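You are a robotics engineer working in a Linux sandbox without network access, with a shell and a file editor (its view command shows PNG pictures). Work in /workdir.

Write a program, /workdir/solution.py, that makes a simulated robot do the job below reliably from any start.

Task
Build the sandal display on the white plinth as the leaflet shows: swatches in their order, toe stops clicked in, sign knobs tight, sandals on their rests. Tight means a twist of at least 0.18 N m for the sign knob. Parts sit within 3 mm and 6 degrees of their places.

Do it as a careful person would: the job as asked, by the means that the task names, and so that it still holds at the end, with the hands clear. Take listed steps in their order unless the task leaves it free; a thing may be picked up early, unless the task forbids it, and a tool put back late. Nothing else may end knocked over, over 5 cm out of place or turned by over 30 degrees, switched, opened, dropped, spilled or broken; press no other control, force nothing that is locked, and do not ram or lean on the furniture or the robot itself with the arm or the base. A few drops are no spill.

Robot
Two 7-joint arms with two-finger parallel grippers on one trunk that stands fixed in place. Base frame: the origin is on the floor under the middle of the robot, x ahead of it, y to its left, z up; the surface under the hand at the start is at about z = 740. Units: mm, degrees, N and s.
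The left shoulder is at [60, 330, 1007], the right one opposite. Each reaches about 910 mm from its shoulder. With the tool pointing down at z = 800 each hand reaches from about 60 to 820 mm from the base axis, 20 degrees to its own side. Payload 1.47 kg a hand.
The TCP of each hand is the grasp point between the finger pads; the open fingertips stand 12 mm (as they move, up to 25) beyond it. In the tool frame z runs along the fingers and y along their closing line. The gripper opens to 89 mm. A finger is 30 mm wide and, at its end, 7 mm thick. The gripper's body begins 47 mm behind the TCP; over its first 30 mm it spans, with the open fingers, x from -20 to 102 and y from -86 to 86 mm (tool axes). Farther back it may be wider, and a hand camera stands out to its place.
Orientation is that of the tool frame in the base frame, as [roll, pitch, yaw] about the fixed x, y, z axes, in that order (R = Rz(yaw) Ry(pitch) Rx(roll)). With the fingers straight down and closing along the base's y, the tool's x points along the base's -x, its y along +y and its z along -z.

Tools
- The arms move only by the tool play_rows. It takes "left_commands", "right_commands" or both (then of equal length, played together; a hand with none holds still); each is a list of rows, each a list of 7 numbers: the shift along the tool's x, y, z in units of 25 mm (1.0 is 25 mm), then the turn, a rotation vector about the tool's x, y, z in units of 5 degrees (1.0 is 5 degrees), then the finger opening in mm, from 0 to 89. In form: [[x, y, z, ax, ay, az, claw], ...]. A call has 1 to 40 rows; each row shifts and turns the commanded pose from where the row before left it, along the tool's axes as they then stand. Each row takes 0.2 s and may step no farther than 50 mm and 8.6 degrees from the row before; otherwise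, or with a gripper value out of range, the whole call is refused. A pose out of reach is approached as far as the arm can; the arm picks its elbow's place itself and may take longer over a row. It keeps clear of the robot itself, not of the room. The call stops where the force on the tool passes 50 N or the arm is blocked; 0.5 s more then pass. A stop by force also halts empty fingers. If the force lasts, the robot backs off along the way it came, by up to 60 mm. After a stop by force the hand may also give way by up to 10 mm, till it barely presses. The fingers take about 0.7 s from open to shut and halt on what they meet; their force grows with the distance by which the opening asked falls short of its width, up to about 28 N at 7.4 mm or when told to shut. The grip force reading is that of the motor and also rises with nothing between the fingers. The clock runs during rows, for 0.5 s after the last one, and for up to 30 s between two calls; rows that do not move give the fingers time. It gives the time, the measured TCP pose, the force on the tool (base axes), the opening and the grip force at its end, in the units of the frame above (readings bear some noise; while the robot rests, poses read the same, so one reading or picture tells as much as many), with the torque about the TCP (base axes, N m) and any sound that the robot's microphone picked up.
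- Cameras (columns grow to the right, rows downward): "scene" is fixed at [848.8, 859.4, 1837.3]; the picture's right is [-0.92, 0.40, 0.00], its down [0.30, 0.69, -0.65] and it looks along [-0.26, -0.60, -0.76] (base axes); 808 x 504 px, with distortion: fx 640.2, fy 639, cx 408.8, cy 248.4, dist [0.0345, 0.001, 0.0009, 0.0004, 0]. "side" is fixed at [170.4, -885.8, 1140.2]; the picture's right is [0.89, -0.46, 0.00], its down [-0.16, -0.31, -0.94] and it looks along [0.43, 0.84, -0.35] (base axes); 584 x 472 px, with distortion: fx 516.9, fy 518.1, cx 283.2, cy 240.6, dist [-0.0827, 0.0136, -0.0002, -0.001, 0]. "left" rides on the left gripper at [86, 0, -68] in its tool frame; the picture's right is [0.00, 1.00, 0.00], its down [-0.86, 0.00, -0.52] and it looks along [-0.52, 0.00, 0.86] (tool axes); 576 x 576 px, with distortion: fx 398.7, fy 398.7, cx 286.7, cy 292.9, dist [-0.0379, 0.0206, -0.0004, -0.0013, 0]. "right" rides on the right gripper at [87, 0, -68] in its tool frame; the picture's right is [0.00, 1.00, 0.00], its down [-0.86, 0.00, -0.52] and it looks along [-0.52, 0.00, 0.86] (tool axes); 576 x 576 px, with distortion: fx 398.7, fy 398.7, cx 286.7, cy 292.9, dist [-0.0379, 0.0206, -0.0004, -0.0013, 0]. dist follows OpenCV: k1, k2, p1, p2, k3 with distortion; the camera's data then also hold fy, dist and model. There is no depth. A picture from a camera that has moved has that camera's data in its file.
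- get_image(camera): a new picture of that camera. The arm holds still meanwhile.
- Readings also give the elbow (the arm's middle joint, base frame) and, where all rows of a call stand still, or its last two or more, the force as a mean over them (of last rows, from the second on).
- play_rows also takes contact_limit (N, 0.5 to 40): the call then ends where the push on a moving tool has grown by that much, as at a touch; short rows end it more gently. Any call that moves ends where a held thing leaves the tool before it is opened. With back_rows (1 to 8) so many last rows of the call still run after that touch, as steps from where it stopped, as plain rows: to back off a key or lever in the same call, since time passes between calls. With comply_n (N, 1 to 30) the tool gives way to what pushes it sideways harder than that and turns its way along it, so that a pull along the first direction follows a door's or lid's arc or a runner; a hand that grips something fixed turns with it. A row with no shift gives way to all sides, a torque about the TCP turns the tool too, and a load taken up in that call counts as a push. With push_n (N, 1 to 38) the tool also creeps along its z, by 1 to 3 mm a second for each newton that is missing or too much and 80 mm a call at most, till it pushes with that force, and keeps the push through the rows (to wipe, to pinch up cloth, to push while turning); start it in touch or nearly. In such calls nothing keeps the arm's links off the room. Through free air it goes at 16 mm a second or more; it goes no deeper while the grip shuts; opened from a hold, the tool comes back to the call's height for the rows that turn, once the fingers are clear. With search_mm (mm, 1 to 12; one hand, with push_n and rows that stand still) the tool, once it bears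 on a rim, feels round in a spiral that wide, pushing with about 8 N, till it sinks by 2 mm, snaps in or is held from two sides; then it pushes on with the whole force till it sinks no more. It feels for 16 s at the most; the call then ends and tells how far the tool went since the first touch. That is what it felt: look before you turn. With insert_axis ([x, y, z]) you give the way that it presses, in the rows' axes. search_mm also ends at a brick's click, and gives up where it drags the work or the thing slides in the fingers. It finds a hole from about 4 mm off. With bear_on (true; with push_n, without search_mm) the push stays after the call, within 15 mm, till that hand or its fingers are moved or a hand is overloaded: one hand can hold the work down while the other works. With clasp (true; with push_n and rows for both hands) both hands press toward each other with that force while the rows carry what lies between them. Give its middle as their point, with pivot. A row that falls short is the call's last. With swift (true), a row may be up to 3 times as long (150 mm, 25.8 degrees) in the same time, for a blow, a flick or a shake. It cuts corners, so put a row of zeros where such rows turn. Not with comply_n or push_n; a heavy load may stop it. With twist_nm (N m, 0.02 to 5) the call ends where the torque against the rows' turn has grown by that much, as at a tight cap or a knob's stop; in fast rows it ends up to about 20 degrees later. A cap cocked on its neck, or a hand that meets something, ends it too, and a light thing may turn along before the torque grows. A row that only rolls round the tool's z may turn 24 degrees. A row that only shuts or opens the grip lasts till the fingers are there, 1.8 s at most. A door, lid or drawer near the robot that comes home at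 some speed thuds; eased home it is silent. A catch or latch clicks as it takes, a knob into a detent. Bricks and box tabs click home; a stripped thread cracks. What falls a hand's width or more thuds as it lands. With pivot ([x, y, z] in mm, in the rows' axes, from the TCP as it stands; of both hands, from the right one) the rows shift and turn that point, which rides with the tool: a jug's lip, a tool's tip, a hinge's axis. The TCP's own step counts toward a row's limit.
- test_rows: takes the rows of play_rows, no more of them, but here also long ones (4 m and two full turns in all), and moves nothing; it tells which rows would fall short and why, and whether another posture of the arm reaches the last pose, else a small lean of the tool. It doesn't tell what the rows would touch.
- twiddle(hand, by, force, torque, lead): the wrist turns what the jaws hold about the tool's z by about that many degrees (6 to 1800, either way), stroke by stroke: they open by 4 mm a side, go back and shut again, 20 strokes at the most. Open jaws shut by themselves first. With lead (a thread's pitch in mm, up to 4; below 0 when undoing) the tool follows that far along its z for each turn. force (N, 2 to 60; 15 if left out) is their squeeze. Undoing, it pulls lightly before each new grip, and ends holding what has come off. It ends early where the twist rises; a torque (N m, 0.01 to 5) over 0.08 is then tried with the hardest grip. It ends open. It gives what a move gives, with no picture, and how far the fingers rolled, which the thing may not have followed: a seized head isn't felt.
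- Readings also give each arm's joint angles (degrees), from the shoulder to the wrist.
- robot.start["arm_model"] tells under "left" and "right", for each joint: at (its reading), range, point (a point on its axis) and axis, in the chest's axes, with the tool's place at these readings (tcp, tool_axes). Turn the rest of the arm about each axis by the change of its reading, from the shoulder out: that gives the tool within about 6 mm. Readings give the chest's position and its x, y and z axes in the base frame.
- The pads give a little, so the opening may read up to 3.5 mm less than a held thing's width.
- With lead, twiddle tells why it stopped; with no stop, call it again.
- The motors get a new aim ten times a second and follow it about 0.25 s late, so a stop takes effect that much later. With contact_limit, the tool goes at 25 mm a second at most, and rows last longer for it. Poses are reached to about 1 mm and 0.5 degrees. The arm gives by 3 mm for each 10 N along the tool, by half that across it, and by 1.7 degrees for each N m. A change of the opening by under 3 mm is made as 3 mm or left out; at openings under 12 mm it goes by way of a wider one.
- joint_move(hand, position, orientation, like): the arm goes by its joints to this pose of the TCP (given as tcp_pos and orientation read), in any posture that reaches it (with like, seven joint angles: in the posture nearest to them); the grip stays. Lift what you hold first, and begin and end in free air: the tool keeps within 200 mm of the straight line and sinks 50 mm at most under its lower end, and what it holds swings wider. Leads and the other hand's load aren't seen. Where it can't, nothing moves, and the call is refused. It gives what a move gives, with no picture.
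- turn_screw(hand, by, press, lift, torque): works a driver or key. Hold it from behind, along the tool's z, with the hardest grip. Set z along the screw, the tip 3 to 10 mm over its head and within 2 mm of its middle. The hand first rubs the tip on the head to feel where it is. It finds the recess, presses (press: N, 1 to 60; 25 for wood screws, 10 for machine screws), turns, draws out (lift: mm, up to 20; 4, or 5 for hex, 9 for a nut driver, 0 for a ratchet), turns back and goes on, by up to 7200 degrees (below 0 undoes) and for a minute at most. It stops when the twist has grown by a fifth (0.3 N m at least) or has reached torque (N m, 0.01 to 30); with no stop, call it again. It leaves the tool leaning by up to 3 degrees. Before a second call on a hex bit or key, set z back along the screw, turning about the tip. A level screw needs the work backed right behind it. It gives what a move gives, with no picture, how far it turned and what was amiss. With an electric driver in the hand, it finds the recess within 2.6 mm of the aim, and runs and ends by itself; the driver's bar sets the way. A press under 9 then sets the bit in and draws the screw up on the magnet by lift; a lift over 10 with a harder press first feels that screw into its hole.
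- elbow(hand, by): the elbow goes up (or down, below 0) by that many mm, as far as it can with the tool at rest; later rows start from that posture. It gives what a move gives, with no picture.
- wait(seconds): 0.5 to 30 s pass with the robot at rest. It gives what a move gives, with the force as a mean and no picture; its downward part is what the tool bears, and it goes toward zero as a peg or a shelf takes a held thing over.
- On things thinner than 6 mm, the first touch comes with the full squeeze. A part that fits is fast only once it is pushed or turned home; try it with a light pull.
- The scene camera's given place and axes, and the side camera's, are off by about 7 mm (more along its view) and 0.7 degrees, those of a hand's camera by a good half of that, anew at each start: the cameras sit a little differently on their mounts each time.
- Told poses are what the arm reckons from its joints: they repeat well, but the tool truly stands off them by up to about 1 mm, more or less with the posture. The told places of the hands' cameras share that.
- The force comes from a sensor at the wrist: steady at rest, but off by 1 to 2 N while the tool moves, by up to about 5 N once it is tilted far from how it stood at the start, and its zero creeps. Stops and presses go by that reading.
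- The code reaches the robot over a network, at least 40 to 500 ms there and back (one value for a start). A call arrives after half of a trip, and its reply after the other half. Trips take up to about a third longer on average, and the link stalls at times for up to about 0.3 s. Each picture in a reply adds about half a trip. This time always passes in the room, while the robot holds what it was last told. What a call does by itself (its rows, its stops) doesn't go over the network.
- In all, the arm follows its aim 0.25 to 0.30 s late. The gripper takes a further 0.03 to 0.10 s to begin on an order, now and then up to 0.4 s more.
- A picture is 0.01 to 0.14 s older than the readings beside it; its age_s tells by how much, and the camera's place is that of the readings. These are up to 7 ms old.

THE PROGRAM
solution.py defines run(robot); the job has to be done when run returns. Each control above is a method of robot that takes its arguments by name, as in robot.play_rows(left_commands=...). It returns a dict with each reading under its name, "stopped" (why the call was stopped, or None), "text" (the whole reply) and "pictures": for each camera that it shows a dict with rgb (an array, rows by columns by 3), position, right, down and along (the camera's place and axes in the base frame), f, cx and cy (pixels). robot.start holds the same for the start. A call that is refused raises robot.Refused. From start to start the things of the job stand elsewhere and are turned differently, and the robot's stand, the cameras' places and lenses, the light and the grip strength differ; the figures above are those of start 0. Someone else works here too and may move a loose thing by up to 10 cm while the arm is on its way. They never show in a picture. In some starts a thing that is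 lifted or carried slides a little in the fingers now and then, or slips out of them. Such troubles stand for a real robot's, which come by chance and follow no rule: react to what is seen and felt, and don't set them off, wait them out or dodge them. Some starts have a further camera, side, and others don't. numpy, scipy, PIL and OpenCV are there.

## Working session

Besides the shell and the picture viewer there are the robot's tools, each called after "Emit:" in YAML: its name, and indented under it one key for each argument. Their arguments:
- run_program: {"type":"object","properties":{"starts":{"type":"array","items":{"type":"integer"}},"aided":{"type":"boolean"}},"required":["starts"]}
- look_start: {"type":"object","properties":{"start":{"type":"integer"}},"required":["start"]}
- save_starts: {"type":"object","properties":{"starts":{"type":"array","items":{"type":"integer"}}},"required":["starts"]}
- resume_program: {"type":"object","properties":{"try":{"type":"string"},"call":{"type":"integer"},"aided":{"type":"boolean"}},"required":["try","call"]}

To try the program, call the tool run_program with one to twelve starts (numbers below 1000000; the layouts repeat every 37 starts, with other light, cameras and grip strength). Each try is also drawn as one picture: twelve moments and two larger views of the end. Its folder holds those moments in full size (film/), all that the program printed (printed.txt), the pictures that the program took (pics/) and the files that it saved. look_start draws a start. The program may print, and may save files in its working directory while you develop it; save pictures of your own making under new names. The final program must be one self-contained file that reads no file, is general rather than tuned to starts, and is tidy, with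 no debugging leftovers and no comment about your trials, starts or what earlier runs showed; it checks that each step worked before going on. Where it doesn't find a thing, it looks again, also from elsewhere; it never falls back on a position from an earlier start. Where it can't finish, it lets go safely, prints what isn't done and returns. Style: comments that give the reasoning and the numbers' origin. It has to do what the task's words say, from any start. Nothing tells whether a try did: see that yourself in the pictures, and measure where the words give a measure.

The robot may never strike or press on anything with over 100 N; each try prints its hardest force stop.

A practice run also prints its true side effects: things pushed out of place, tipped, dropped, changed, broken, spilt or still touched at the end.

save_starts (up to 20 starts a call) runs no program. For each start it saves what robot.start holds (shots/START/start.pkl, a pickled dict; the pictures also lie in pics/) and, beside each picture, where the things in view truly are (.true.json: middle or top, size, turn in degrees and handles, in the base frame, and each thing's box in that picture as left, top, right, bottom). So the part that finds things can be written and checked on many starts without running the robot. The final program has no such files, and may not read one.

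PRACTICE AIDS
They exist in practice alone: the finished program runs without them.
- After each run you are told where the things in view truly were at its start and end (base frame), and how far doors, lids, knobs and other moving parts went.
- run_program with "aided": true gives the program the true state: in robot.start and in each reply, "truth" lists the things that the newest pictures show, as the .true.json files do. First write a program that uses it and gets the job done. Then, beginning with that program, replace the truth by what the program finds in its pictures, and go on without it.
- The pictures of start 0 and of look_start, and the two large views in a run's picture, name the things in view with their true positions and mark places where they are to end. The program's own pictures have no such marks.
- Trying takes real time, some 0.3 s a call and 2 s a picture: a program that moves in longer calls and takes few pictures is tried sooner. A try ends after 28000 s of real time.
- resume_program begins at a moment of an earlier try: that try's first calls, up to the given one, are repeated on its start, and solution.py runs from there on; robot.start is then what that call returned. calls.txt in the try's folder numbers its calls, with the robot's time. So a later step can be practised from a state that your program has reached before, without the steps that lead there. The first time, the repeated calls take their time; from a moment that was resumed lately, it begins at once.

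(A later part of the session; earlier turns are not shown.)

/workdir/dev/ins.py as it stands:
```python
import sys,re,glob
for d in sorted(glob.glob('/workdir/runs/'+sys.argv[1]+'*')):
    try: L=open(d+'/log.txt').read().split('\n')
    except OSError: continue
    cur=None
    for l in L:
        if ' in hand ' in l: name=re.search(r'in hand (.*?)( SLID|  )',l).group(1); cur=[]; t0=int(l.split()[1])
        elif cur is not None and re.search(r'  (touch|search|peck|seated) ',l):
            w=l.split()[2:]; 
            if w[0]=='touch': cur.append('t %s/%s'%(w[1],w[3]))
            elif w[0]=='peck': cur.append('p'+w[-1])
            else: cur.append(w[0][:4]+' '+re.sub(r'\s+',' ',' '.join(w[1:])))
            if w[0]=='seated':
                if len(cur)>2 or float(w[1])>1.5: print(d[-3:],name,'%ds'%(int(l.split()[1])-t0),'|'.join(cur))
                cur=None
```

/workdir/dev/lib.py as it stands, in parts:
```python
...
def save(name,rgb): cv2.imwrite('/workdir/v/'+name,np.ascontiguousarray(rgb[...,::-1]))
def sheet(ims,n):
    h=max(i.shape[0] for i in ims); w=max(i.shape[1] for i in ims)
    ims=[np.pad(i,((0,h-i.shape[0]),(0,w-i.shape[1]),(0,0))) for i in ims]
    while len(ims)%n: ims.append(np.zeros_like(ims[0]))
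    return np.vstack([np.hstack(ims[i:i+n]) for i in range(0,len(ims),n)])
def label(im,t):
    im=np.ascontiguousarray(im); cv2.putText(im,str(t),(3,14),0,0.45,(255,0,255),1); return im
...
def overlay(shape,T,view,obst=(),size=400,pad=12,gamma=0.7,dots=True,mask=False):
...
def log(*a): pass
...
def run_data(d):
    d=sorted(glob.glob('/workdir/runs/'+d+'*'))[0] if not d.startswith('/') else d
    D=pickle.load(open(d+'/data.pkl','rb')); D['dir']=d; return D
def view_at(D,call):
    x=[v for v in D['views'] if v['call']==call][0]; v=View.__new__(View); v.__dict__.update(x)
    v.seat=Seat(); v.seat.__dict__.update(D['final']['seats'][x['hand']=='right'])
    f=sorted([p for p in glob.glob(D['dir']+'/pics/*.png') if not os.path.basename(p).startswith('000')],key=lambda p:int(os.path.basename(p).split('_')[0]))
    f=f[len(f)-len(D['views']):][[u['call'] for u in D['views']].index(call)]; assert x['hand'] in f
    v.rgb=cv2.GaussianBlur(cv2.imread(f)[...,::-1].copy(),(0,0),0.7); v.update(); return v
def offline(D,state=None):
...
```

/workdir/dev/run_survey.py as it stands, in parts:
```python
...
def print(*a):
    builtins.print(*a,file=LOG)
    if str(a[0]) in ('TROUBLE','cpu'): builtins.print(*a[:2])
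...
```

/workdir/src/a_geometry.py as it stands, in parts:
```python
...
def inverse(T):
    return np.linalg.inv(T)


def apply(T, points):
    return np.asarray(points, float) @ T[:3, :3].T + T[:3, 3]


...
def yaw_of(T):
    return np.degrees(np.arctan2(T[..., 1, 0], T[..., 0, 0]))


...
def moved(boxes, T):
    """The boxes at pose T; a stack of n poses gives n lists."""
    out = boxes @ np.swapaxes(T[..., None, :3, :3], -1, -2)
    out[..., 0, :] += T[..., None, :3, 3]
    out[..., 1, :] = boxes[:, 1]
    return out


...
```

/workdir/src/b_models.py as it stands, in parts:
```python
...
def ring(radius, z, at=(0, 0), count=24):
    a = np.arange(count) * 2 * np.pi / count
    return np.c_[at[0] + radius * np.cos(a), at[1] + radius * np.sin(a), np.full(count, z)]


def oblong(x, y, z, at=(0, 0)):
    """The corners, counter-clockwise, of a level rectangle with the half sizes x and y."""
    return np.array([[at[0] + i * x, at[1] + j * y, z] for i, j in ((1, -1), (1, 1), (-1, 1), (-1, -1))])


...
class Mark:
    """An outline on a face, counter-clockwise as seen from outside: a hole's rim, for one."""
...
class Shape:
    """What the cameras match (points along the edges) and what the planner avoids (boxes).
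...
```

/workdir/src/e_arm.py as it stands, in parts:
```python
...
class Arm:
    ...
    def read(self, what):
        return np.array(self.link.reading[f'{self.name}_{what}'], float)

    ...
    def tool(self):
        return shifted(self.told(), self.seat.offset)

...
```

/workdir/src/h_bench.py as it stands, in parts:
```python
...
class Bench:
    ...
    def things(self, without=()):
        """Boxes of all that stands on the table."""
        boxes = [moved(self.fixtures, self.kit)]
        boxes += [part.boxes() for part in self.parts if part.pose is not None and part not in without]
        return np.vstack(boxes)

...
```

View /workdir/v/a.png

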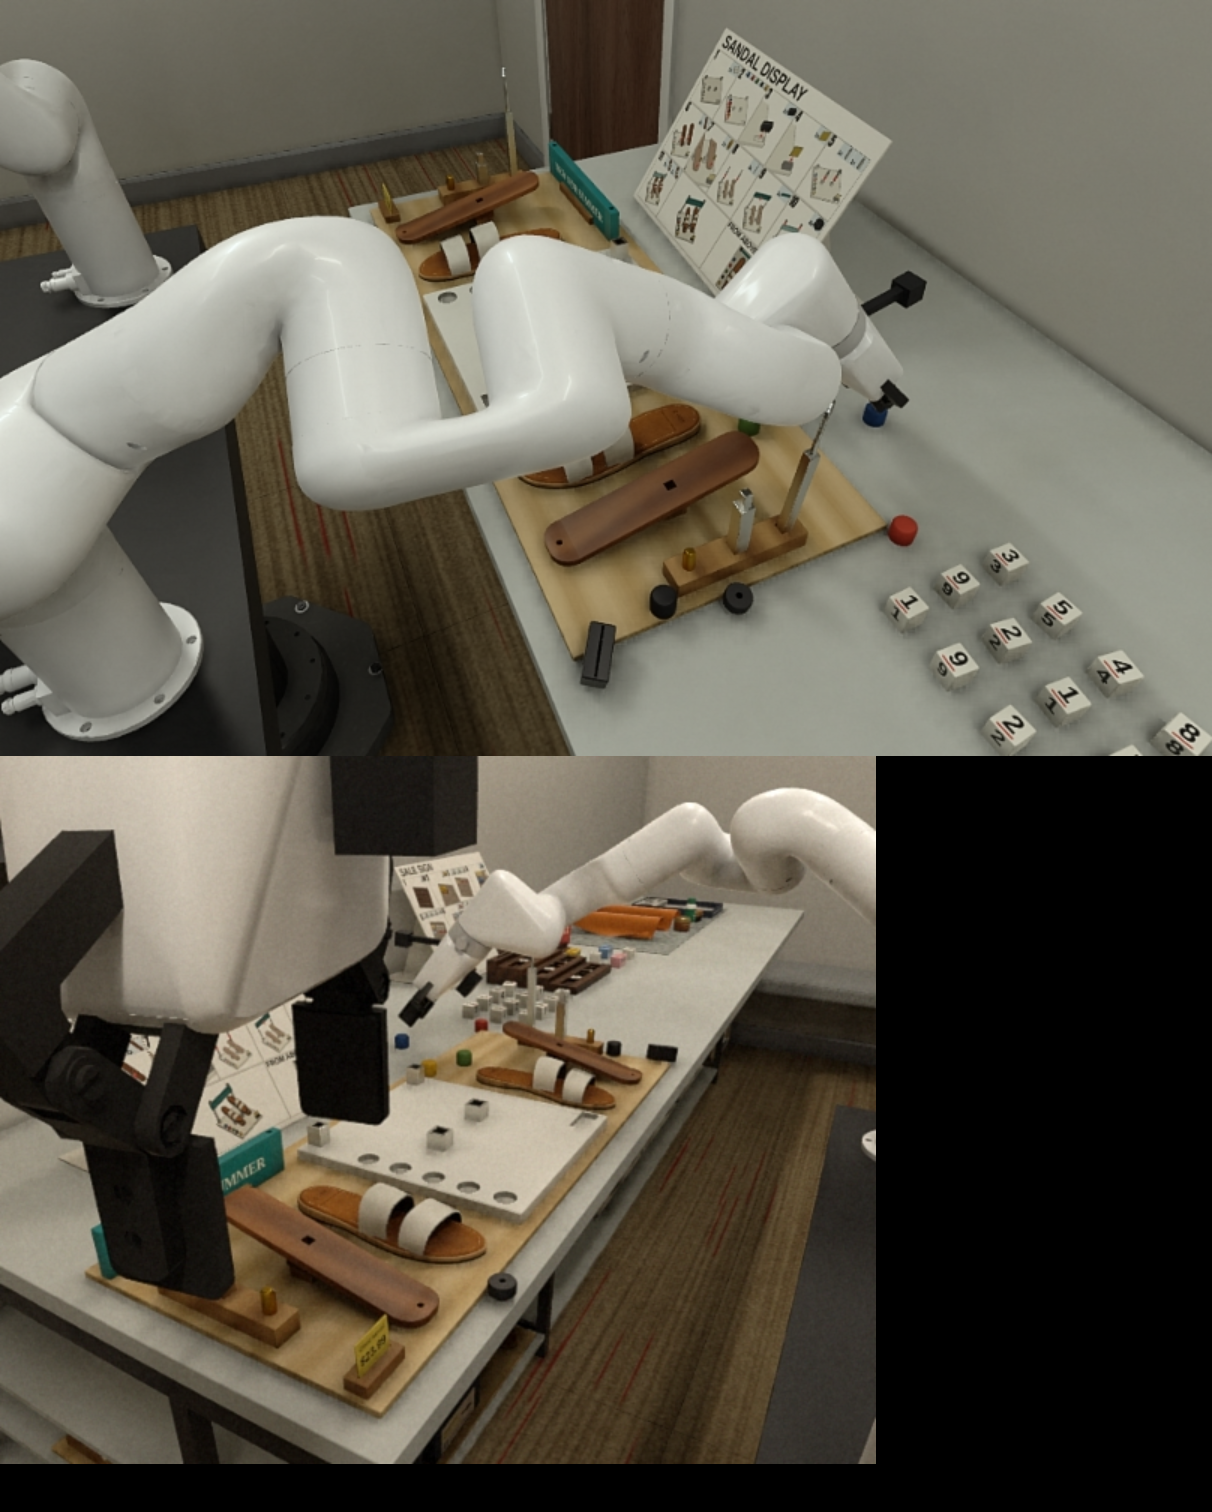

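```bash
cd /workdir; python dev/ins.py 027 | cut -c1-200 | head -70; echo; grep -h "leant\|heard: thud" runs/027*/log.txt | grep -v "^ *9[5-9]\|^ 10[01]" | cut -c1-150 | head; for s in 191 196 199 200 206 215 216; do echo $s; grep "TROUBLE\|SLID" runs/027_start$s/log.txt | grep -v "not found\|no grip" | cut -c1-190 | head -12; done
```

```text
191 blue swatch 10s t 7.4/8.0|sear 0.9 [ 0. -1.3 0.9]|seat 0.9 [ 0. -1.3 0.9] [0.3 0.2 1.6]
191 red swatch 9s t 7.2/8.0|sear 0.5 [-0.5 -1.8 0.5]|seat 0.5 [-0.5 -1.8 0.5] [ 0.6 -0.2 0.8]
191 green swatch 10s t 6.6/8.0|sear -0.4 [-0.4 -1.4 -0.4]|seat -0.4 [-0.4 -1.4 -0.4] [ 0.6 -0.3 1. ]
191 black swatch 10s t 6.6/8.0|sear 0.5 [-1.4 1. 0.5]|seat 0.5 [-1.4 1. 0.5] [0.9 0.3 0.5]
191 yellow swatch 15s t 6.6/8.0|sear 0.4 [-0.4 -3. 0.4]|seat 0.4 [-0.4 -3. 0.4] [0.9 0.4 1.2]
191 ticket holder 10s t 8.8/8.0|sear 0.8 [ 0.3 -3. 0.8]|seat 0.8 [ 0.3 -3. 0.8] [1.1 0.4 0.9]
191 ticket 13s t 10.9/11.0|sear -0.0 [ 0.4 -2.4 -0. ]|seat -0.0 [ 0.4 -2.4 -0. ] [ 0.1 -0.1 0.7]
191 short post 9s t 21.6/22.5|sear 0.2 [ 0.1 -1. 0.2]|seat 0.2 [ 0.1 -1. 0.2] [0. 0.1 0.5]
191 right shoe rest 21s t 18.5/18|sear 18.4 [ 2. -0.6 18.4]|seat 18.4 [ 2. -0.6 18.4] [-0.4 0.3 7.3]
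191 right shoe rest 23s t 18.3/18|sear 18.4 [ 0.5 1.2 18.4]|seat 18.4 [ 0.5 1.2 18.4] [ 0.2 -0.3 8. ]
191 left sign knob 24s t 8.2/8.5|p8.1|p8.1|p2.0|seat 0.1 [-0.5 0.2 0.1] [-0.7 0.1 4.1]
191 right sign knob 11s t 8.2/8.5|p1.8|seat 0.2 [ 1.5 -0.7 0.2] [ 0.6 -0.8 4.1]
196 blue swatch 25s t 6.8/8.0|sear -0.4 [-3.3 0.1 -0.4]|seat -0.4 [-3.3 0.1 -0.4] [ 3.9 -0.1 6. ]
196 red swatch 8s t 7.2/8.0|sear 0.5 [-1.8 -0.6 0.5]|seat 0.5 [-1.8 -0.6 0.5] [-0.1 0.2 0.4]
196 green swatch 10s t 8.5/8.0|sear 0.2 [-3.3 -2. 0.2]|seat 0.2 [-3.3 -2. 0.2] [-0.4 0.2 0.5]
196 black swatch 12s t 7.8/8.0|sear 0.7 [-3.6 -1. 0.7]|seat 0.7 [-3.6 -1. 0.7] [ 0. -0.6 0.3]
196 yellow swatch 14s t 7.9/8.0|sear 2.0 [-3.2 -0.9 2. ]|seat 1.0 [-3. -0.7 1. ] [ 0. -0.7 -0.2]
196 ticket holder 15s t 7.5/8.0|sear -0.4 [-1.1 -3.3 -0.4]|seat -0.4 [-1.1 -3.3 -0.4] [-0.3 0.1 0.1]
196 ticket 12s t 10.8/11.0|sear -0.2 [-1.5 0.1 -0.2]|seat -0.2 [-1.5 0.1 -0.2] [-0.4 -0.4 1. ]
196 short post 10s t 21.0/22.5|sear -0.4 [-2. -0.1 -0.4]|seat -0.4 [-2. -0.1 -0.4] [0.2 0.1 0.4]
196 long post 12s t 22.3/22.5|sear 0.3 [-0.6 -0.6 0.3]|seat 0.3 [-0.6 -0.6 0.3] [ 0.1 0.3 -0.6]
196 left shoe rest 12s t 18.3/18|sear 0.3 [ 0.1 -2. 0.3]|seat 0.3 [ 0.1 -2. 0.3] [-0.2 0.1 -0.1]
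199 red swatch 10s t 5.6/8.0|sear -0.7 [-0.9 -0.7 -0.7]|seat -0.7 [-0.9 -0.7 -0.7] [0.8 0.1 0.2]
199 ticket holder 12s t 7.3/8.0|sear 0.0 [ 0.7 -0.5 0. ]|seat 0.0 [ 0.7 -0.5 0. ] [ 0.3 -0.2 0.1]
199 right sign pole 13s t 26.5/27|p20.9|seat 0.4 [ 1.6 -0.3 0.4] [-0.4 -0.3 2.9]
200 blue swatch 9s t 6.9/8.0|sear 0.3 [ 0.8 -0.7 0.3]|seat 0.3 [ 0.8 -0.7 0.3] [ 0.4 -0.1 0.2]
200 black swatch 15s t 6.3/8.0|sear 1.2 [ 2. -2.4 1.2]|seat 1.2 [ 2. -2.4 1.2] [0.5 0.3 0.5]
200 yellow swatch 24s t 6.6/8.0|sear 1.1 [ 0.1 -1.2 1.1]|seat 1.1 [ 0.1 -1.2 1.1] [-7.5 6.5 6.7]
200 ticket holder 11s t 8.7/8.0|sear 0.7 [0.9 0.1 0.7]|seat 0.7 [0.9 0.1 0.7] [ 1. -0.2 -0.2]
200 right sign pole 164s t 25.8/27|p25.7|p25.7|p25.7|p25.8|p25.7|p25.8|p25.9|p25.7|p25.8|p25.9|p25.6|p25.7|p25.8|p25.6|p25.8|p25.0|p25.8|p25.7|p25.8|p25.9|p25.9|p25.7|p25.8|p25.7|p25.9|p25.5|p25.9|p25
200 right sign pole 40s t 25.7/27|p25.7|p25.8|p25.7|p25.9|p25.7|p20.8|seat -0.3 [ 2.6 0.7 -0.3] [-1. -0.7 4.1]
200 sign 24s t 59.6/70.5|seat 48.9 [-2.2 -4. 48.9] [ 0.2 -2.3 7.2]
200 sign 26s t 64.1/70.5|seat 49.9 [-1.2 -1.6 49.9] [ 0.1 -2.4 7.4]
200 sign 15s t 64.4/70.5|seat 37.3 [-1.1 -7.5 37.3] [ 0.4 -1.9 1.4]
200 sign 23s t 19.1/13.0|sear 15.6 [-0.2 0. 15.6]|seat 15.6 [-0.2 0. 15.6] [0.1 4.1 8.5]
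200 sign 21s t 15.7/13.0|sear 13.4 [ 0.8 4.3 13.4]|seat 13.4 [ 0.8 4.3 13.4] [-0.7 2.4 5.1]
200 sign 22s t 13.6/13.0|sear 12.1 [-1.1 1.4 12.1]|seat 12.1 [-1.1 1.4 12.1] [3.7 3.1 6.8]
202 blue swatch 26s t 8.9/8.0|sear 6.8 [ 3.6 -10.4 6.8]|seat 6.8 [ 3.6 -10.4 6.8] [6.1 1.8 4. ]
202 blue swatch 25s t 8.1/8.0|sear 7.4 [-0.2 1.2 7.4]|seat 7.4 [-0.2 1.2 7.4] [3.8 3.2 7.6]
202 blue swatch 21s t 7.6/8.0|sear 7.8 [ 1.8 -1.7 7.8]|seat 7.8 [ 1.8 -1.7 7.8] [-4.2 -4.2 7.8]
202 red swatch 8s t 7.7/8.0|sear 0.9 [-0.4 -1.1 0.9]|seat 0.9 [-0.4 -1.1 0.9] [-1. -0.2 0.7]
202 left sign pole 18s t 25.9/27|p22.0|seat -0.0 [ 1.8 -0.4 -0. ] [ 0.8 -2.2 -0.2]
202 right sign pole 67s t 24.4/27|p25.8|p25.7|p24.5|p25.8|p25.8|p25.7|p25.7|p25.6|p20.9|seat -0.3 [-0.8 2.1 -0.3] [-1.4 -1.3 0.2]
206 yellow swatch 24s t 6.3/8.0|sear 0.4 [-0.9 -1.5 0.4]|seat 0.4 [-0.9 -1.5 0.4] [-8.9 6.5 7. ]
206 ticket holder 21s t 7.4/8.0|sear -0.1 [-0.2 -1.1 -0.1]|seat -0.1 [-0.2 -1.1 -0.1] [-2.2 2.6 9.4]
206 long post 13s t 21.7/22.5|sear -0.2 [-2.9 0.2 -0.2]|seat -0.2 [-2.9 0.2 -0.2] [ 0.1 -0.3 0.8]
206 left shoe rest 24s t 16.6/18|sear 0.3 [-2.9 -2.1 0.3]|seat 0.3 [-2.9 -2.1 0.3] [0.5 2.4 7.7]
215 green swatch 10s t 6.9/8.0|sear 0.4 [-0.5 1.5 0.4]|seat 0.4 [-0.5 1.5 0.4] [-0.1 1.1 1.3]
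215 black swatch 16s t 5.3/8.0|sear 0.9 [-0.1 1.2 0.9]|seat 0.9 [-0.1 1.2 0.9] [ 0.2 -0.3 0.5]
215 yellow swatch 24s t 6.8/8.0|sear 0.2 [-1.1 2.5 0.2]|seat 0.2 [-1.1 2.5 0.2] [-3.1 -4.6 11.1]
215 ticket holder 25s t 6.5/8.0|sear -0.0 [ 0.5 -1.2 -0. ]|seat -0.0 [ 0.5 -1.2 -0. ] [ 3.5 -11.3 8.5]
215 ticket 10s t 10.6/11.0|sear -0.3 [ 0.3 -3.2 -0.3]|seat -0.3 [ 0.3 -3.2 -0.3] [-0.6 0.3 1.1]
215 short post 13s t 22.7/22.5|sear 0.3 [-2.4 -0.6 0.3]|seat 0.3 [-2.4 -0.6 0.3] [0. 0.4 0.6]
215 long post 9s t 21.4/22.5|sear -0.5 [ 0.3 -2.6 -0.5]|seat -0.5 [ 0.3 -2.6 -0.5] [-0.6 0.7 1.2]
215 left shoe rest 11s t 18.5/18|sear 0.6 [-3.3 -1.7 0.6]|seat 0.6 [-3.3 -1.7 0.6] [0. 0.2 1.6]
216 black swatch 24s t 6.2/8.0|sear 0.0 [-1.3 -0.4 0. ]|seat 0.0 [-1.3 -0.4 0. ] [-1.7 -4. 9.9]
216 yellow swatch 14s t 6.8/8.0|sear -0.9 [-0.8 -1.8 -0.9]|seat -0.9 [-0.8 -1.8 -0.9] [-0.2 0.4 0.7]
216 ticket holder 3s t 1.7/0.0|seat 1.7 [-0.1 -0.2 1.7] [-0.3 -0.6 1.1]
216 ticket 11s t 9.6/11.0|sear -1.1 [ 1.1 -3.1 -1.1]|seat -1.1 [ 1.1 -3.1 -1.1] [ 0.1 -0.1 0.9]
216 long post 10s t 21.2/22.5|sear -0.4 [ 2. 1.3 -0.4]|seat -0.4 [ 2. 1.3 -0.4] [-0.2 -1.1 1. ]
216 left shoe rest 20s t 18.6/18|sear 0.7 [-3.6 3.8 0.7]|seat 0.7 [-3.6 3.8 0.7] [ 0.2 -1.3 1.9]
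220 blue swatch 14s t 8.9/8.0|sear 1.6 [-0.4 -1. 1.6]|seat 1.6 [-0.4 -0.9 1.6] [-0.1 -0.2 0.8]

 472  806     > play_rows  ['heard: thud']
 473  807     > play_rows  ['heard: thud, thud, thud']
1038 1622     > play_rows stopped in row 12 (right hand): the held thing left the tool; the commanded pose is now the measured one ['heard: thud']
 119  236     > play_rows  ['the right forearm leant on something, up to 16 N', 'hardest press of base, trunk or arm so far: 52 N']
 120  237     > play_rows  ['the right forearm leant on something, up to 21 N', 'hardest press of base, trunk or arm so far: 52 N']
 121  238     > play_rows  ['the right forearm leant on something, up to 20 N', 'hardest press of base, trunk or arm so far: 52 N']
 122  240     > play_rows  ['the right forearm leant on something, up to 10 N', 'hardest press of base, trunk or arm so far: 52 N']
 123  241     > play_rows  ['the right forearm leant on something, up to 9 N', 'hardest press of base, trunk or arm so far: 52 N']
 124  242     > play_rows  ['the right forearm leant on something, up to 8 N', 'hardest press of base, trunk or arm so far: 52 N']
 126  247     > play_rows  ['the right forearm leant on something, up to 6 N', 'hardest press of base, trunk or arm so far: 52 N']
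191
 292  459 TROUBLE the fingers did not get the yellow swatch
196
199
 393  559 TROUBLE the left toe stop is not where it was
200
 752 1106 TROUBLE the sign does not go into its place
1038 1622 TROUBLE the right arm did not get there: stopped in row 12 (right hand): the held thing left the tool; the commanded pose is now the measured one
1157 1868 TROUBLE the left sandal is not where it was
206
 584  814 TROUBLE the left arm did not get there: it fell short
215
  98  174 in hand blue swatch SLID 0.12 3.2 0.66 185 [-0.1  0.3  3.3] -1.0 {err [-0.3  0.7  3.4] tilt 0/0 yaw 45/-72} {err [0.4 1.  0.2] tilt 1/0 yaw 45/-72}
 207  346 in hand yellow swatch SLID 0.24 2.7 0.5 180 [-0.6  0.5  2.6] 0.6 {err [1.1 1.6 2.7] tilt 0/0 yaw -0/-100} {err [0.9 1.1 0.1] tilt 1/0 yaw -0/-100}
 380  649 TROUBLE the left arm did not get there: stopped in row 9 (left hand): the held thing left the tool; the commanded pose is now the measured one
 603  952 TROUBLE the right sign pole has slipped out
216
 275  470 TROUBLE the right arm did not get there: stopped in row 4 (right hand): the held thing left the tool; the commanded pose is now the measured one
 345  598 TROUBLE the right arm did not get there: it fell short
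 369  640 TROUBLE the right arm did not get there: it fell short
 466  787 in hand short post SLID 0.53 3.3 0.68 251 [-2.1  0.4  2.6] 2.2 {err [ 0.9 -1.   0.7] tilt 0/1 yaw -90/91} {err [ 0.5 -0.5 -2.6] tilt 2/1 yaw -90/91}
 593  984 TROUBLE the right toe stop is not where it was
 612 1009 in hand right toe stop SLID 0.11 -1.0 0.56 82 [-2.7 -0.1 -1. ] -10.3  
```

```bash
cd /workdir; cat > /tmp/p4.py <<'EOF'
exec(open('/workdir/dev/lib.py').read())
import re
rows=[]
for d in sorted(glob.glob('/workdir/runs/027_*')):
    D=run_data(d); L=open(d+'/log.txt').read().split('\n'); step=0; cur=None; searched=False
    for l in L:
        m=re.search(r'===== (\d+)',l)
        if m: step=int(m.group(1))
        if ' in hand ' in l: cur=(int(l.split()[0]),re.search(r'in hand (.*?) (SLID)? ',l).group(1)); searched=False
        if 'search ' in l and cur or 'peck' in l: searched=True
        if '  seated' in l and cur and step in (1,2,3,4,5,6,8,9,14,15):
            off=np.array(re.search(r'\[(.*?)\]',l).group(1).split(),float); call,name=cur; cur=None
            b=offline(D,step); part=[p for p in b.parts if p.name==name][0]; part.pose=None
            v=view_at(D,call); held=v.held[1]; T=v.tool@held
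            v.others=np.vstack([v.others,moved(part.shape.boxes,T)])
            seat=np.r_[T[:2,3],b.kit[2,3]]
            if abs(off[2])>2.5 or np.abs(apply(inverse(b.kit),seat)[:2]).max()>150: continue
            F,share,length=fit(b.plinth,b.kit,[v],b.things()[3:],(2,2,0.3,0.05,0.05,0.4),(16,10,5,3,2,2))
            sh=apply(F@inverse(b.kit),seat)-seat
            tr=[t for t in v.truth if 'pole' in t['name'] or 'post' in t['name']]
            print(d[-3:],'%-16s'%name,'S' if searched else ' ','seat',off[:2].round(1),'seen',sh.round(1),'%.2f %d'%(share,length),'yaw %.2f'%yaw_of(F@inverse(b.kit)))
            rows.append((searched,*off[:2],*sh[:2]))
r=np.array(rows); s=r[:,0]>0
print('searched: rms seat',np.sqrt((r[s,1:3]**2).mean(0)),'rms seat-seen',np.sqrt(((r[s,1:3]-r[s,3:5])**2).mean(0)))
print('direct: rms seat',np.sqrt((r[~s,1:3]**2).mean(0)),'rms seat-seen',np.sqrt(((r[~s,1:3]-r[~s,3:5])**2).mean(0)))
EOF
python /tmp/p4.py
```

```text
191 blue swatch      S seat [ 0.  -1.3] seen [ 0.  -0.4  0.2] 0.46 1591 yaw -0.02
191 red swatch       S seat [-0.5 -1.8] seen [ 0.2 -0.4  0.1] 0.81 803 yaw -0.00
191 green swatch     S seat [-0.4 -1.4] seen [ 0.2 -0.1  0.2] 0.35 1731 yaw -0.06
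191 black swatch       seat [ 0.9 -0. ] seen [-0.  -0.5 -0. ] 0.62 1475 yaw 0.08
191 black swatch       seat [ 0.6 -0.6] seen [0.7 0.6 0.3] 0.29 129 yaw -0.00
191 black swatch     S seat [-1.4  1. ] seen [-0.3 -0.5 -0.2] 0.75 1318 yaw -0.04
191 yellow swatch    S seat [-0.4 -3. ] seen [0.3 0.1 0.1] 0.38 1228 yaw 0.01
191 ticket holder    S seat [ 0.3 -3. ] seen [ 0.7 -1.8 -0.1] 0.83 633 yaw 0.39
191 short post       S seat [ 0.1 -1. ] seen [-1.  -1.2  0.1] 0.65 695 yaw 0.23
191 long post          seat [ 0.3 -0.1] seen [-0.3 -1.6  0. ] 0.69 786 yaw 0.08
191 left sign pole     seat [0.6 0. ] seen [-1.2 -0.5 -0. ] 0.82 434 yaw 0.24
191 right sign pole    seat [-0.1  0.1] seen [-1.   0.2 -0. ] 0.79 384 yaw 0.13
196 blue swatch      S seat [-3.3  0.1] seen [-0.4 -0.6  0.1] 0.68 1088 yaw -0.07
196 red swatch       S seat [-1.8 -0.6] seen [-1.7 -2.  -0.1] 0.50 880 yaw -0.08
196 green swatch     S seat [-3.3 -2. ] seen [-2.7 -1.6  0.1] 0.55 1237 yaw 0.01
196 black swatch     S seat [-3.6 -1. ] seen [-2.1 -1.9 -0. ] 0.71 852 yaw 0.28
196 yellow swatch    S seat [-3.  -0.7] seen [-1.  -5.6 -0. ] 0.38 1072 yaw 0.36
196 ticket holder      seat [0.4 0. ] seen [-1.  -2.   0.1] 0.57 1000 yaw 0.03
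196 ticket holder    S seat [-1.1 -3.3] seen [-1.  -1.8 -0.1] 0.36 786 yaw 0.35
196 short post       S seat [-2.  -0.1] seen [-1.9 -0.4  0.4] 0.75 371 yaw 0.24
196 long post        S seat [-0.6 -0.6] seen [-1.6 -1.2 -0.3] 0.72 1536 yaw 0.31
199 blue swatch        seat [ 0.5 -0.1] seen [-0.1 -2.3 -0. ] 0.58 1257 yaw 0.10
199 red swatch       S seat [-0.9 -0.7] seen [-0.9  0.3 -0.2] 0.42 1466 yaw 0.05
199 green swatch       seat [0.6 0.4] seen [ 0.2  0.6 -0.1] 0.40 1668 yaw 0.10
199 black swatch       seat [0.4 0.2] seen [0.5 0.6 0. ] 0.33 1315 yaw 0.06
199 yellow swatch      seat [ 0.2 -0.2] seen [ 0.2 -5.5  0. ] 0.44 1255 yaw 0.02
199 ticket holder    S seat [ 0.7 -0.5] seen [ 1.1  0.6 -0.2] 0.82 611 yaw 0.13
199 short post         seat [0.1 0.3] seen [-0.2 -0.2  0.2] 0.70 593 yaw -0.03
199 long post          seat [0.1 0.1] seen [-0.2  0.2 -0. ] 0.80 925 yaw 0.04
199 left sign pole     seat [ 0.1 -0.1] seen [-0.5  0.7 -0. ] 0.86 760 yaw 0.11
199 right sign pole  S seat [ 1.6 -0.3] seen [0.6 0.7 0. ] 0.60 1094 yaw 0.08
200 blue swatch      S seat [ 0.8 -0.7] seen [0.3 0.4 0.1] 0.46 1743 yaw 0.02
200 red swatch         seat [-0.   0.1] seen [-0.4  0.1  0.3] 0.52 1623 yaw -0.14
200 green swatch       seat [0.3 0.6] seen [ 1.1 -1.4 -0. ] 0.51 1145 yaw -0.06
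200 black swatch     S seat [ 2.  -2.4] seen [ 0.5 -0.7 -0. ] 0.48 849 yaw 0.02
200 yellow swatch    S seat [ 0.1 -1.2] seen [ 0.5 -0.6 -0.2] 0.63 906 yaw 0.13
200 ticket holder    S seat [0.9 0.1] seen [ 0.6 -0.2 -0.1] 0.47 740 yaw 0.12
200 short post         seat [ 0.2 -0.4] seen [0.7 0.8 0.2] 0.72 728 yaw 0.12
200 long post          seat [0.4 0.3] seen [ 0.3 -0.2 -0. ] 0.82 1273 yaw -0.02
200 left sign pole     seat [-0.1  0.2] seen [0.3 0.6 0.1] 0.66 889 yaw 0.12
200 right sign pole  S seat [2.6 0.7] seen [ 0.4  0.4 -0.1] 0.90 662 yaw 0.04
202 blue swatch        seat [ 0.4 -0.6] seen [ 0.5  0.5 -0. ] 0.07 1343 yaw 0.07
202 blue swatch        seat [ 0.2 -0.4] seen [-4.9  2.7  0.1] 0.27 727 yaw 0.03
202 blue swatch        seat [0.2 0.6] seen [ 1.7 -3.4  0. ] 0.06 1624 yaw -0.48
202 red swatch       S seat [-0.4 -1.1] seen [ 0.2 -1.1 -0.1] 0.48 1339 yaw 0.01
202 green swatch       seat [ 0.5 -0.1] seen [ 0.2 -0.4  0.3] 0.58 1281 yaw -0.22
202 black swatch       seat [-0.   0.3] seen [0.8 0.6 0.1] 0.35 1385 yaw 0.02
202 yellow swatch      seat [0.6 0.2] seen [ 1.  -3.9  0. ] 0.39 948 yaw 0.11
202 ticket holder      seat [0.1 0.5] seen [ 1.1  0.5 -0. ] 0.78 486 yaw -0.22
202 ticket holder      seat [ 0.3 -0.1] seen [ 0.9  0.4 -0.2] 0.88 611 yaw 0.07
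202 short post         seat [ 0.5 -0.1] seen [0.1 0.4 0.2] 0.70 845 yaw -0.03
202 long post          seat [0.8 0.2] seen [ 0.3  1.1 -0.1] 0.80 745 yaw 0.13
202 left sign pole   S seat [ 1.8 -0.4] seen [-0.3 -0.1 -0. ] 0.88 378 yaw -0.15
202 right sign pole  S seat [-0.8  2.1] seen [ 0.3 -0.1 -0. ] 0.85 381 yaw 0.12
206 blue swatch        seat [ 0.2 -0.3] seen [-0.  -0.5 -0.1] 0.70 1002 yaw -0.12
206 red swatch         seat [-0.2  0.2] seen [ 0.1 -0.6 -0.1] 0.74 859 yaw -0.12
206 green swatch       seat [-0.1  0.1] seen [-0.1 -0.8 -0.1] 0.71 1115 yaw -0.04
206 black swatch       seat [ 0.1 -0.8] seen [-0.7 -0.7 -0. ] 0.59 1121 yaw -0.12
206 black swatch       seat [-1.1 -0. ] seen [ 0.2 -0.1 -0. ] 0.31 1452 yaw 0.03
206 black swatch       seat [ 0.3 -0.3] seen [-0.6  0.8 -0. ] 0.76 1049 yaw 0.06
206 yellow swatch    S seat [-0.9 -1.5] seen [ 0.5  0.4 -0. ] 0.50 783 yaw 0.02
206 ticket holder    S seat [-0.2 -1.1] seen [ 0.3 -0.9  0. ] 0.67 679 yaw -0.01
206 short post         seat [-0.   0.1] seen [-1.5 -0.2  0.4] 0.78 364 yaw 0.16
206 long post        S seat [-2.9  0.2] seen [-1.3 -1.8 -0.1] 0.62 741 yaw 0.01
215 blue swatch        seat [-0.1  0.6] seen [-0.1 -0.2 -0. ] 0.48 1018 yaw 0.18
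215 red swatch         seat [-0.3 -0.4] seen [-0.2 -0.6  0.3] 0.49 1300 yaw -0.22
215 green swatch     S seat [-0.5  1.5] seen [0.  0.7 0.2] 0.74 1030 yaw -0.13
215 black swatch     S seat [-0.1  1.2] seen [ 0.3  0.2 -0.2] 0.55 1275 yaw -0.12
215 yellow swatch    S seat [-1.1  2.5] seen [ 0.3  0.2 -0.3] 0.83 793 yaw 0.05
215 ticket holder      seat [-0.2  0.4] seen [ 0.   0.5 -0.1] 0.74 1386 yaw -0.10
215 ticket holder    S seat [ 0.5 -1.2] seen [ 0.1  0.8 -0.2] 0.83 639 yaw 0.05
215 short post       S seat [-2.4 -0.6] seen [-1.4 -1.2  0. ] 0.68 755 yaw 0.39
215 long post        S seat [ 0.3 -2.6] seen [-0.6 -3.2 -0.1] 0.61 788 yaw 0.27
215 left sign pole     seat [-0.3 -0.6] seen [-1.4 -0.1 -0. ] 0.83 243 yaw 0.32
216 blue swatch        seat [-0.1  0.2] seen [-0.5 -0.7 -0.1] 0.54 1226 yaw -0.13
216 red swatch         seat [0.  0.8] seen [ 1.1 -0.3 -0. ] 0.72 878 yaw -0.15
216 green swatch       seat [-0.   0.1] seen [ 0.9 -0.  -0.2] 0.53 1205 yaw -0.02
216 green swatch       seat [-0.4 -0.1] seen [ 0.4 -1.6  0.3] 0.38 168 yaw -0.09
216 green swatch       seat [ 0.3 -0.3] seen [ 0.6  0.3 -0. ] 0.60 1344 yaw -0.01
216 black swatch       seat [ 0.2 -0.1] seen [-0.  -1.5 -0.1] 0.68 1588 yaw -0.19
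216 black swatch     S seat [-1.3 -0.4] seen [ 0.9 -0.1 -0.4] 0.61 874 yaw -0.14
216 yellow swatch    S seat [-0.8 -1.8] seen [-0.9 -4.5 -0. ] 0.53 734 yaw 0.28
216 ticket holder      seat [-0.1 -0.2] seen [-0.3 -2.3 -0.2] 0.66 1133 yaw 0.21
216 ticket holder      seat [ 0.1 -0.2] seen [ 0.  -0.8 -0.1] 0.36 725 yaw 0.38
216 short post         seat [ 0.2 -0.3] seen [-0.8  0.7  0.1] 0.71 564 yaw 0.11
216 long post        S seat [2.  1.3] seen [-1.1 -0.4 -0.1] 0.78 963 yaw 0.01
220 blue swatch      S seat [-0.4 -0.9] seen [-0.4 -1.4 -0.2] 0.54 1279 yaw -0.02
searched: rms seat [1.59 1.49] rms seat-seen [1.22 1.52]
direct: rms seat [0.38 0.34] rms seat-seen [1.03 1.51]
```

```bash
cd /workdir; cat > /tmp/p5.py <<'EOF'
exec(open('/workdir/dev/lib.py').read())
import re
rows=[]; ims=[]
def local_shape(step,k):
    if step<=5: return Shape([Mark(ring(13.4,0,WELLS[step-1]))],box((0,1),(0,1),(0,1)),1.5)
    if step==6: return Shape([Mark(oblong(12.4,25.4,0,RECESS))],box((0,1),(0,1),(0,1)),1.5)
    side=1 if step%2==0 else -1
    if step<10: return Shape([Mark(oblong(8.3,8.3,22.5,(0,side*POST_Y)))],box((0,1),(0,1),(0,1)),1.5)
    return Shape([Mark(oblong(6.3,6.3,27,(POLE_X,side*POLE_Y)))],box((0,1),(0,1),(0,1)),1.5)
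for d in sorted(glob.glob('/workdir/runs/027_*')+glob.glob('/workdir/runs/025_*')):
    if not os.path.exists(d+'/data.pkl'): continue
    D=run_data(d); L=open(d+'/log.txt').read().split('\n'); step=0; cur=None; searched=False
    for l in L:
        m=re.search(r'===== (\d+)',l)
        if m: step=int(m.group(1))
        if ' in hand ' in l: cur=(int(l.split()[0]),re.search(r'in hand (.*?) (SLID)? ',l).group(1)); searched=False
        if 'search ' in l and cur or 'peck' in l: searched=True
        if '  seated' in l and cur and step in eval(sys.argv[1]):
            off=np.array(re.search(r'\[(.*?)\]',l).group(1).split(),float); call,name=cur; cur=None
            b=offline(D,step); part=[p for p in b.parts if p.name==name][0]; part.pose=None
            try: v=view_at(D,call); held=v.held[1]
            except Exception as e: continue
            T=v.tool@held
            seat=np.r_[T[:2,3],b.kit[2,3]]
            if abs(off[2])>2.5 or np.abs(apply(inverse(b.kit),seat)[:2]).max()>150: continue
            H,hs,hl=fit(part.shape,T,[v],(),(1.5,0.5,0.3,0.5,1.5,0.3),(8,5,3,2,2),v.tool[:3,:3])
            im=overlay(part.shape,H,v,size=300,pad=30)
            v.others=np.vstack([v.others,moved(part.shape.boxes,H)])
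            sh=local_shape(step,b.kit)
            F,share,length=fit(sh,b.kit,[v],(),(2,2,0.1,0.01,0.01,0.1),(12,8,5,3,2,2))
            s=(apply(F@inverse(b.kit),seat)-seat)[:2]; f=(H-T)[:2,3]
            print(d[-12:-9],d[-3:],'%-16s'%name,'S' if searched else ' ','seat',off[:2].round(1),'pred',(s-f).round(1),'hole',s.round(1),'%.2f %d'%(share,length),'foot',f.round(1),'%.2f %d'%(hs,hl))
            rows.append((searched,*off[:2],*(s-f),*s)); ims.append(label(im,d[-3:]+' %d'%call))
r=np.array(rows); s=r[:,0]>0
for n,k in (('searched',s),('direct',~s)): print(n,k.sum(),'rms seat',np.sqrt((r[k,1:3]**2).mean(0)),'seat-pred',np.sqrt(((r[k,1:3]-r[k,3:5])**2).mean(0)),'seat-hole',np.sqrt(((r[k,1:3]-r[k,5:7])**2).mean(0)))
save('a.png',sheet(ims[-15:],5))
EOF
python /tmp/p5.py "(14,15)"; python /tmp/p5.py "(8,9)" | tail -32;  python /tmp/p5.py "(1,2,3,4,5,6)" | tail -2; python /tmp/p5.py "(14,15)" >/dev/null
```

```text
025 149 left sign pole     seat [0.6 0.4] pred [1.4 0.4] hole [1.3 0.2] 0.70 76 foot [-0.  -0.2] 0.79 597
025 149 right sign pole    seat [ 0.  -1.1] pred [-2.  -0.5] hole [-2.1 -0.4] 0.28 9 foot [-0.1  0.1] 0.40 237
025 153 left sign pole     seat [0.4 0.1] pred [-0.3  1. ] hole [0.7 0.2] 0.49 24 foot [ 1.  -0.8] 0.57 210
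025 153 right sign pole    seat [0.2 0.2] pred [ 0.7 -0.7] hole [ 0.5 -0.8] 0.77 111 foot [-0.3 -0.1] 0.58 754
025 158 left sign pole   S seat [ 1.  -3.1] pred [0.9 4. ] hole [0.1 3.6] 0.39 40 foot [-0.8 -0.4] 0.26 300
025 160 left sign pole     seat [ 0.7 -0.1] pred [ 0.3 -1.3] hole [0.3 0.3] 0.75 101 foot [-0.   1.6] 0.78 611
025 160 right sign pole    seat [-0.1 -0. ] pred [-0.1 -0.3] hole [-0.  -0.3] 0.47 33 foot [ 0.1 -0. ] 0.47 377
025 161 left sign pole     seat [ 0.6 -0. ] pred [ 0.2 -1.6] hole [-0.6 -0.7] 0.48 25 foot [-0.8  0.9] 0.68 336
025 161 right sign pole    seat [ 1.2 -0.5] pred [ 1.7 -0.3] hole [ 0.9 -0.2] 0.60 41 foot [-0.8  0.1] 0.70 299
027 191 left sign pole     seat [0.6 0. ] pred [0.1 0.6] hole [-0.4 -0.4] 0.53 28 foot [-0.5 -1. ] 0.38 320
027 191 right sign pole    seat [-0.1  0.1] pred [-0.2 -0.9] hole [ 0. -0.] 0.00 0 foot [0.2 0.9] 0.44 391
027 199 left sign pole     seat [ 0.1 -0.1] pred [-3.5  1.9] hole [-2.6  1.2] 0.36 22 foot [ 1.  -0.7] 0.58 246
027 199 right sign pole  S seat [ 1.6 -0.3] pred [ 1.8 -1.3] hole [ 1.2 -1.1] 0.78 101 foot [-0.7  0.2] 0.66 625
027 200 left sign pole     seat [-0.1  0.2] pred [ 0.2 -0.6] hole [1.  0.5] 0.80 103 foot [0.8 1.1] 0.80 598
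027 200 right sign pole  S seat [2.6 0.7] pred [1.  1.3] hole [0.6 0.4] 0.59 38 foot [-0.4 -0.9] 0.61 353
027 202 left sign pole   S seat [ 1.8 -0.4] pred [-0.6 -1.6] hole [-0.   0.2] 0.54 27 foot [0.5 1.8] 0.50 299
027 202 right sign pole  S seat [-0.8  2.1] pred [-1.9 -2.8] hole [ 1.1 -3.1] 0.43 24 foot [ 3.  -0.4] 0.37 293
027 215 left sign pole     seat [-0.3 -0.6] pred [-0.2 -0.4] hole [-0.9 -0.4] 0.50 34 foot [-0.8 -0. ] 0.51 562
searched 5 rms seat [1.69 1.72] seat-pred [1.38 3.93] seat-hole [1.55 3.84]
direct 13 rms seat [0.51 0.4 ] seat-pred [1.22 0.97] seat-hole [1.13 0.58]
025 149 short post       S seat [1.1 0.4] pred [0. 0.] hole [-0.5  0. ] 0.54 50 foot [-0.5  0. ] 0.70 204
025 149 long post          seat [0.4 0. ] pred [0.1 0.7] hole [0.6 0.7] 0.74 133 foot [ 0.4 -0. ] 0.76 537
025 150 short post       S seat [0.4 2.1] pred [0.8 0.4] hole [ 0.2 -0. ] 0.36 44 foot [-0.6 -0.4] 0.63 242
025 150 long post        S seat [-0.5 -0.5] pred [-1.  -0.6] hole [-1.   0.3] 0.52 39 foot [0.  0.9] 0.69 200
025 153 short post         seat [ 0.1 -0.3] pred [-0.7 -0.7] hole [-0.5 -0.5] 0.60 45 foot [0.2 0.3] 0.61 188
025 153 long post          seat [0.3 0.3] pred [0.1 2.2] hole [0. 0.] 0.00 0 foot [-0.1 -2.2] 0.77 179
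025 157 short post         seat [0.2 0.3] pred [ 0.1 -0.2] hole [-0.5  0.4] 0.55 50 foot [-0.7  0.6] 0.71 249
025 157 long post          seat [-0.1 -0.1] pred [ 0.1 -0.3] hole [-0.1  1. ] 0.59 44 foot [-0.2  1.3] 0.75 288
025 158 short post       S seat [-0.7 -1.6] pred [-0.5 -1.5] hole [-0.7 -1. ] 0.79 132 foot [-0.2  0.6] 0.65 388
025 158 long post        S seat [ 0.6 -0.2] pred [-0.9 -0.3] hole [-0.6 -0.8] 0.78 144 foot [ 0.3 -0.5] 0.62 569
025 160 short post         seat [ 0.3 -0.2] pred [ 1.  -0.2] hole [ 0.6 -0. ] 0.58 45 foot [-0.4  0.2] 0.69 242
025 160 long post          seat [1.1 0.3] pred [-0.5 -0.2] hole [-0.9  0. ] 0.60 33 foot [-0.4  0.3] 0.74 264
025 161 short post         seat [-0.7 -0.3] pred [-0.4  0.3] hole [-0.6 -0.8] 0.76 135 foot [-0.3 -1.1] 0.74 388
025 161 long post          seat [0.5 0.1] pred [-0.6 -1.4] hole [-0.5 -1.9] 0.80 154 foot [ 0.1 -0.5] 0.66 587
027 191 short post       S seat [ 0.1 -1. ] pred [ 0.2 -1.7] hole [ 0.4 -1.1] 0.55 56 foot [0.2 0.6] 0.71 223
027 191 long post          seat [ 0.3 -0.1] pred [-0.2 -0.8] hole [-0.3 -1.7] 0.75 142 foot [-0.1 -1. ] 0.54 625
027 196 short post       S seat [-2.  -0.1] pred [-2.8 -1. ] hole [-2.4 -0.5] 0.67 51 foot [0.4 0.5] 0.71 203
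027 196 long post        S seat [-0.6 -0.6] pred [-0.1 -0.8] hole [-0.  -1.2] 0.54 49 foot [ 0.  -0.3] 0.68 283
027 199 short post         seat [0.1 0.3] pred [-0.2  0.1] hole [-0.2  0.1] 0.60 52 foot [-0.1 -0.1] 0.67 214
027 199 long post          seat [0.1 0.1] pred [-3.2  0.2] hole [-3.   0.2] 0.21 46 foot [ 0.2 -0. ] 0.67 277
027 200 short post         seat [ 0.2 -0.4] pred [0.4 1. ] hole [0.6 0.7] 0.78 143 foot [ 0.3 -0.3] 0.66 433
027 200 long post          seat [0.4 0.3] pred [0.5 0.2] hole [ 0. -0.] 0.00 0 foot [-0.5 -0.2] 0.73 220
027 202 short post         seat [ 0.5 -0.1] pred [0.9 1.5] hole [0.3 0. ] 0.74 132 foot [-0.6 -1.5] 0.76 382
027 202 long post          seat [0.8 0.2] pred [0.3 1.6] hole [0.6 1. ] 0.70 134 foot [ 0.3 -0.6] 0.80 522
027 206 short post         seat [-0.   0.1] pred [-0.3 -0.5] hole [-0.1 -0.2] 0.56 49 foot [0.2 0.3] 0.56 221
027 206 long post        S seat [-2.9  0.2] pred [-1.5 -2.5] hole [-1.2 -2.1] 0.75 133 foot [0.2 0.4] 0.58 463
027 215 short post       S seat [-2.4 -0.6] pred [-1.2 -1.6] hole [-1.1 -1.4] 0.77 130 foot [0.1 0.2] 0.64 387
027 215 long post        S seat [ 0.3 -2.6] pred [-0.3 -2.2] hole [-0.5 -3.6] 0.76 136 foot [-0.2 -1.4] 0.67 551
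027 216 short post         seat [ 0.2 -0.3] pred [0.2 1.7] hole [-0.3  0.8] 0.61 45 foot [-0.5 -1. ] 0.70 254
027 216 long post        S seat [2.  1.3] pred [-0.3  0.1] hole [-0.  0.] 0.00 0 foot [ 0.3 -0.1] 0.57 234
searched 12 rms seat [1.45 1.21] seat-pred [1.07 1.1 ] seat-hole [1.07 1.12]
direct 18 rms seat [0.45 0.24] seat-pred [0.96 1.03] seat-hole [0.97 0.81]
searched 49 rms seat [1.34 1.39] seat-pred [1.03 1.16] seat-hole [1.07 1.16]
direct 69 rms seat [0.37 0.36] seat-pred [0.9 1.3] seat-hole [0.83 1.32]
```

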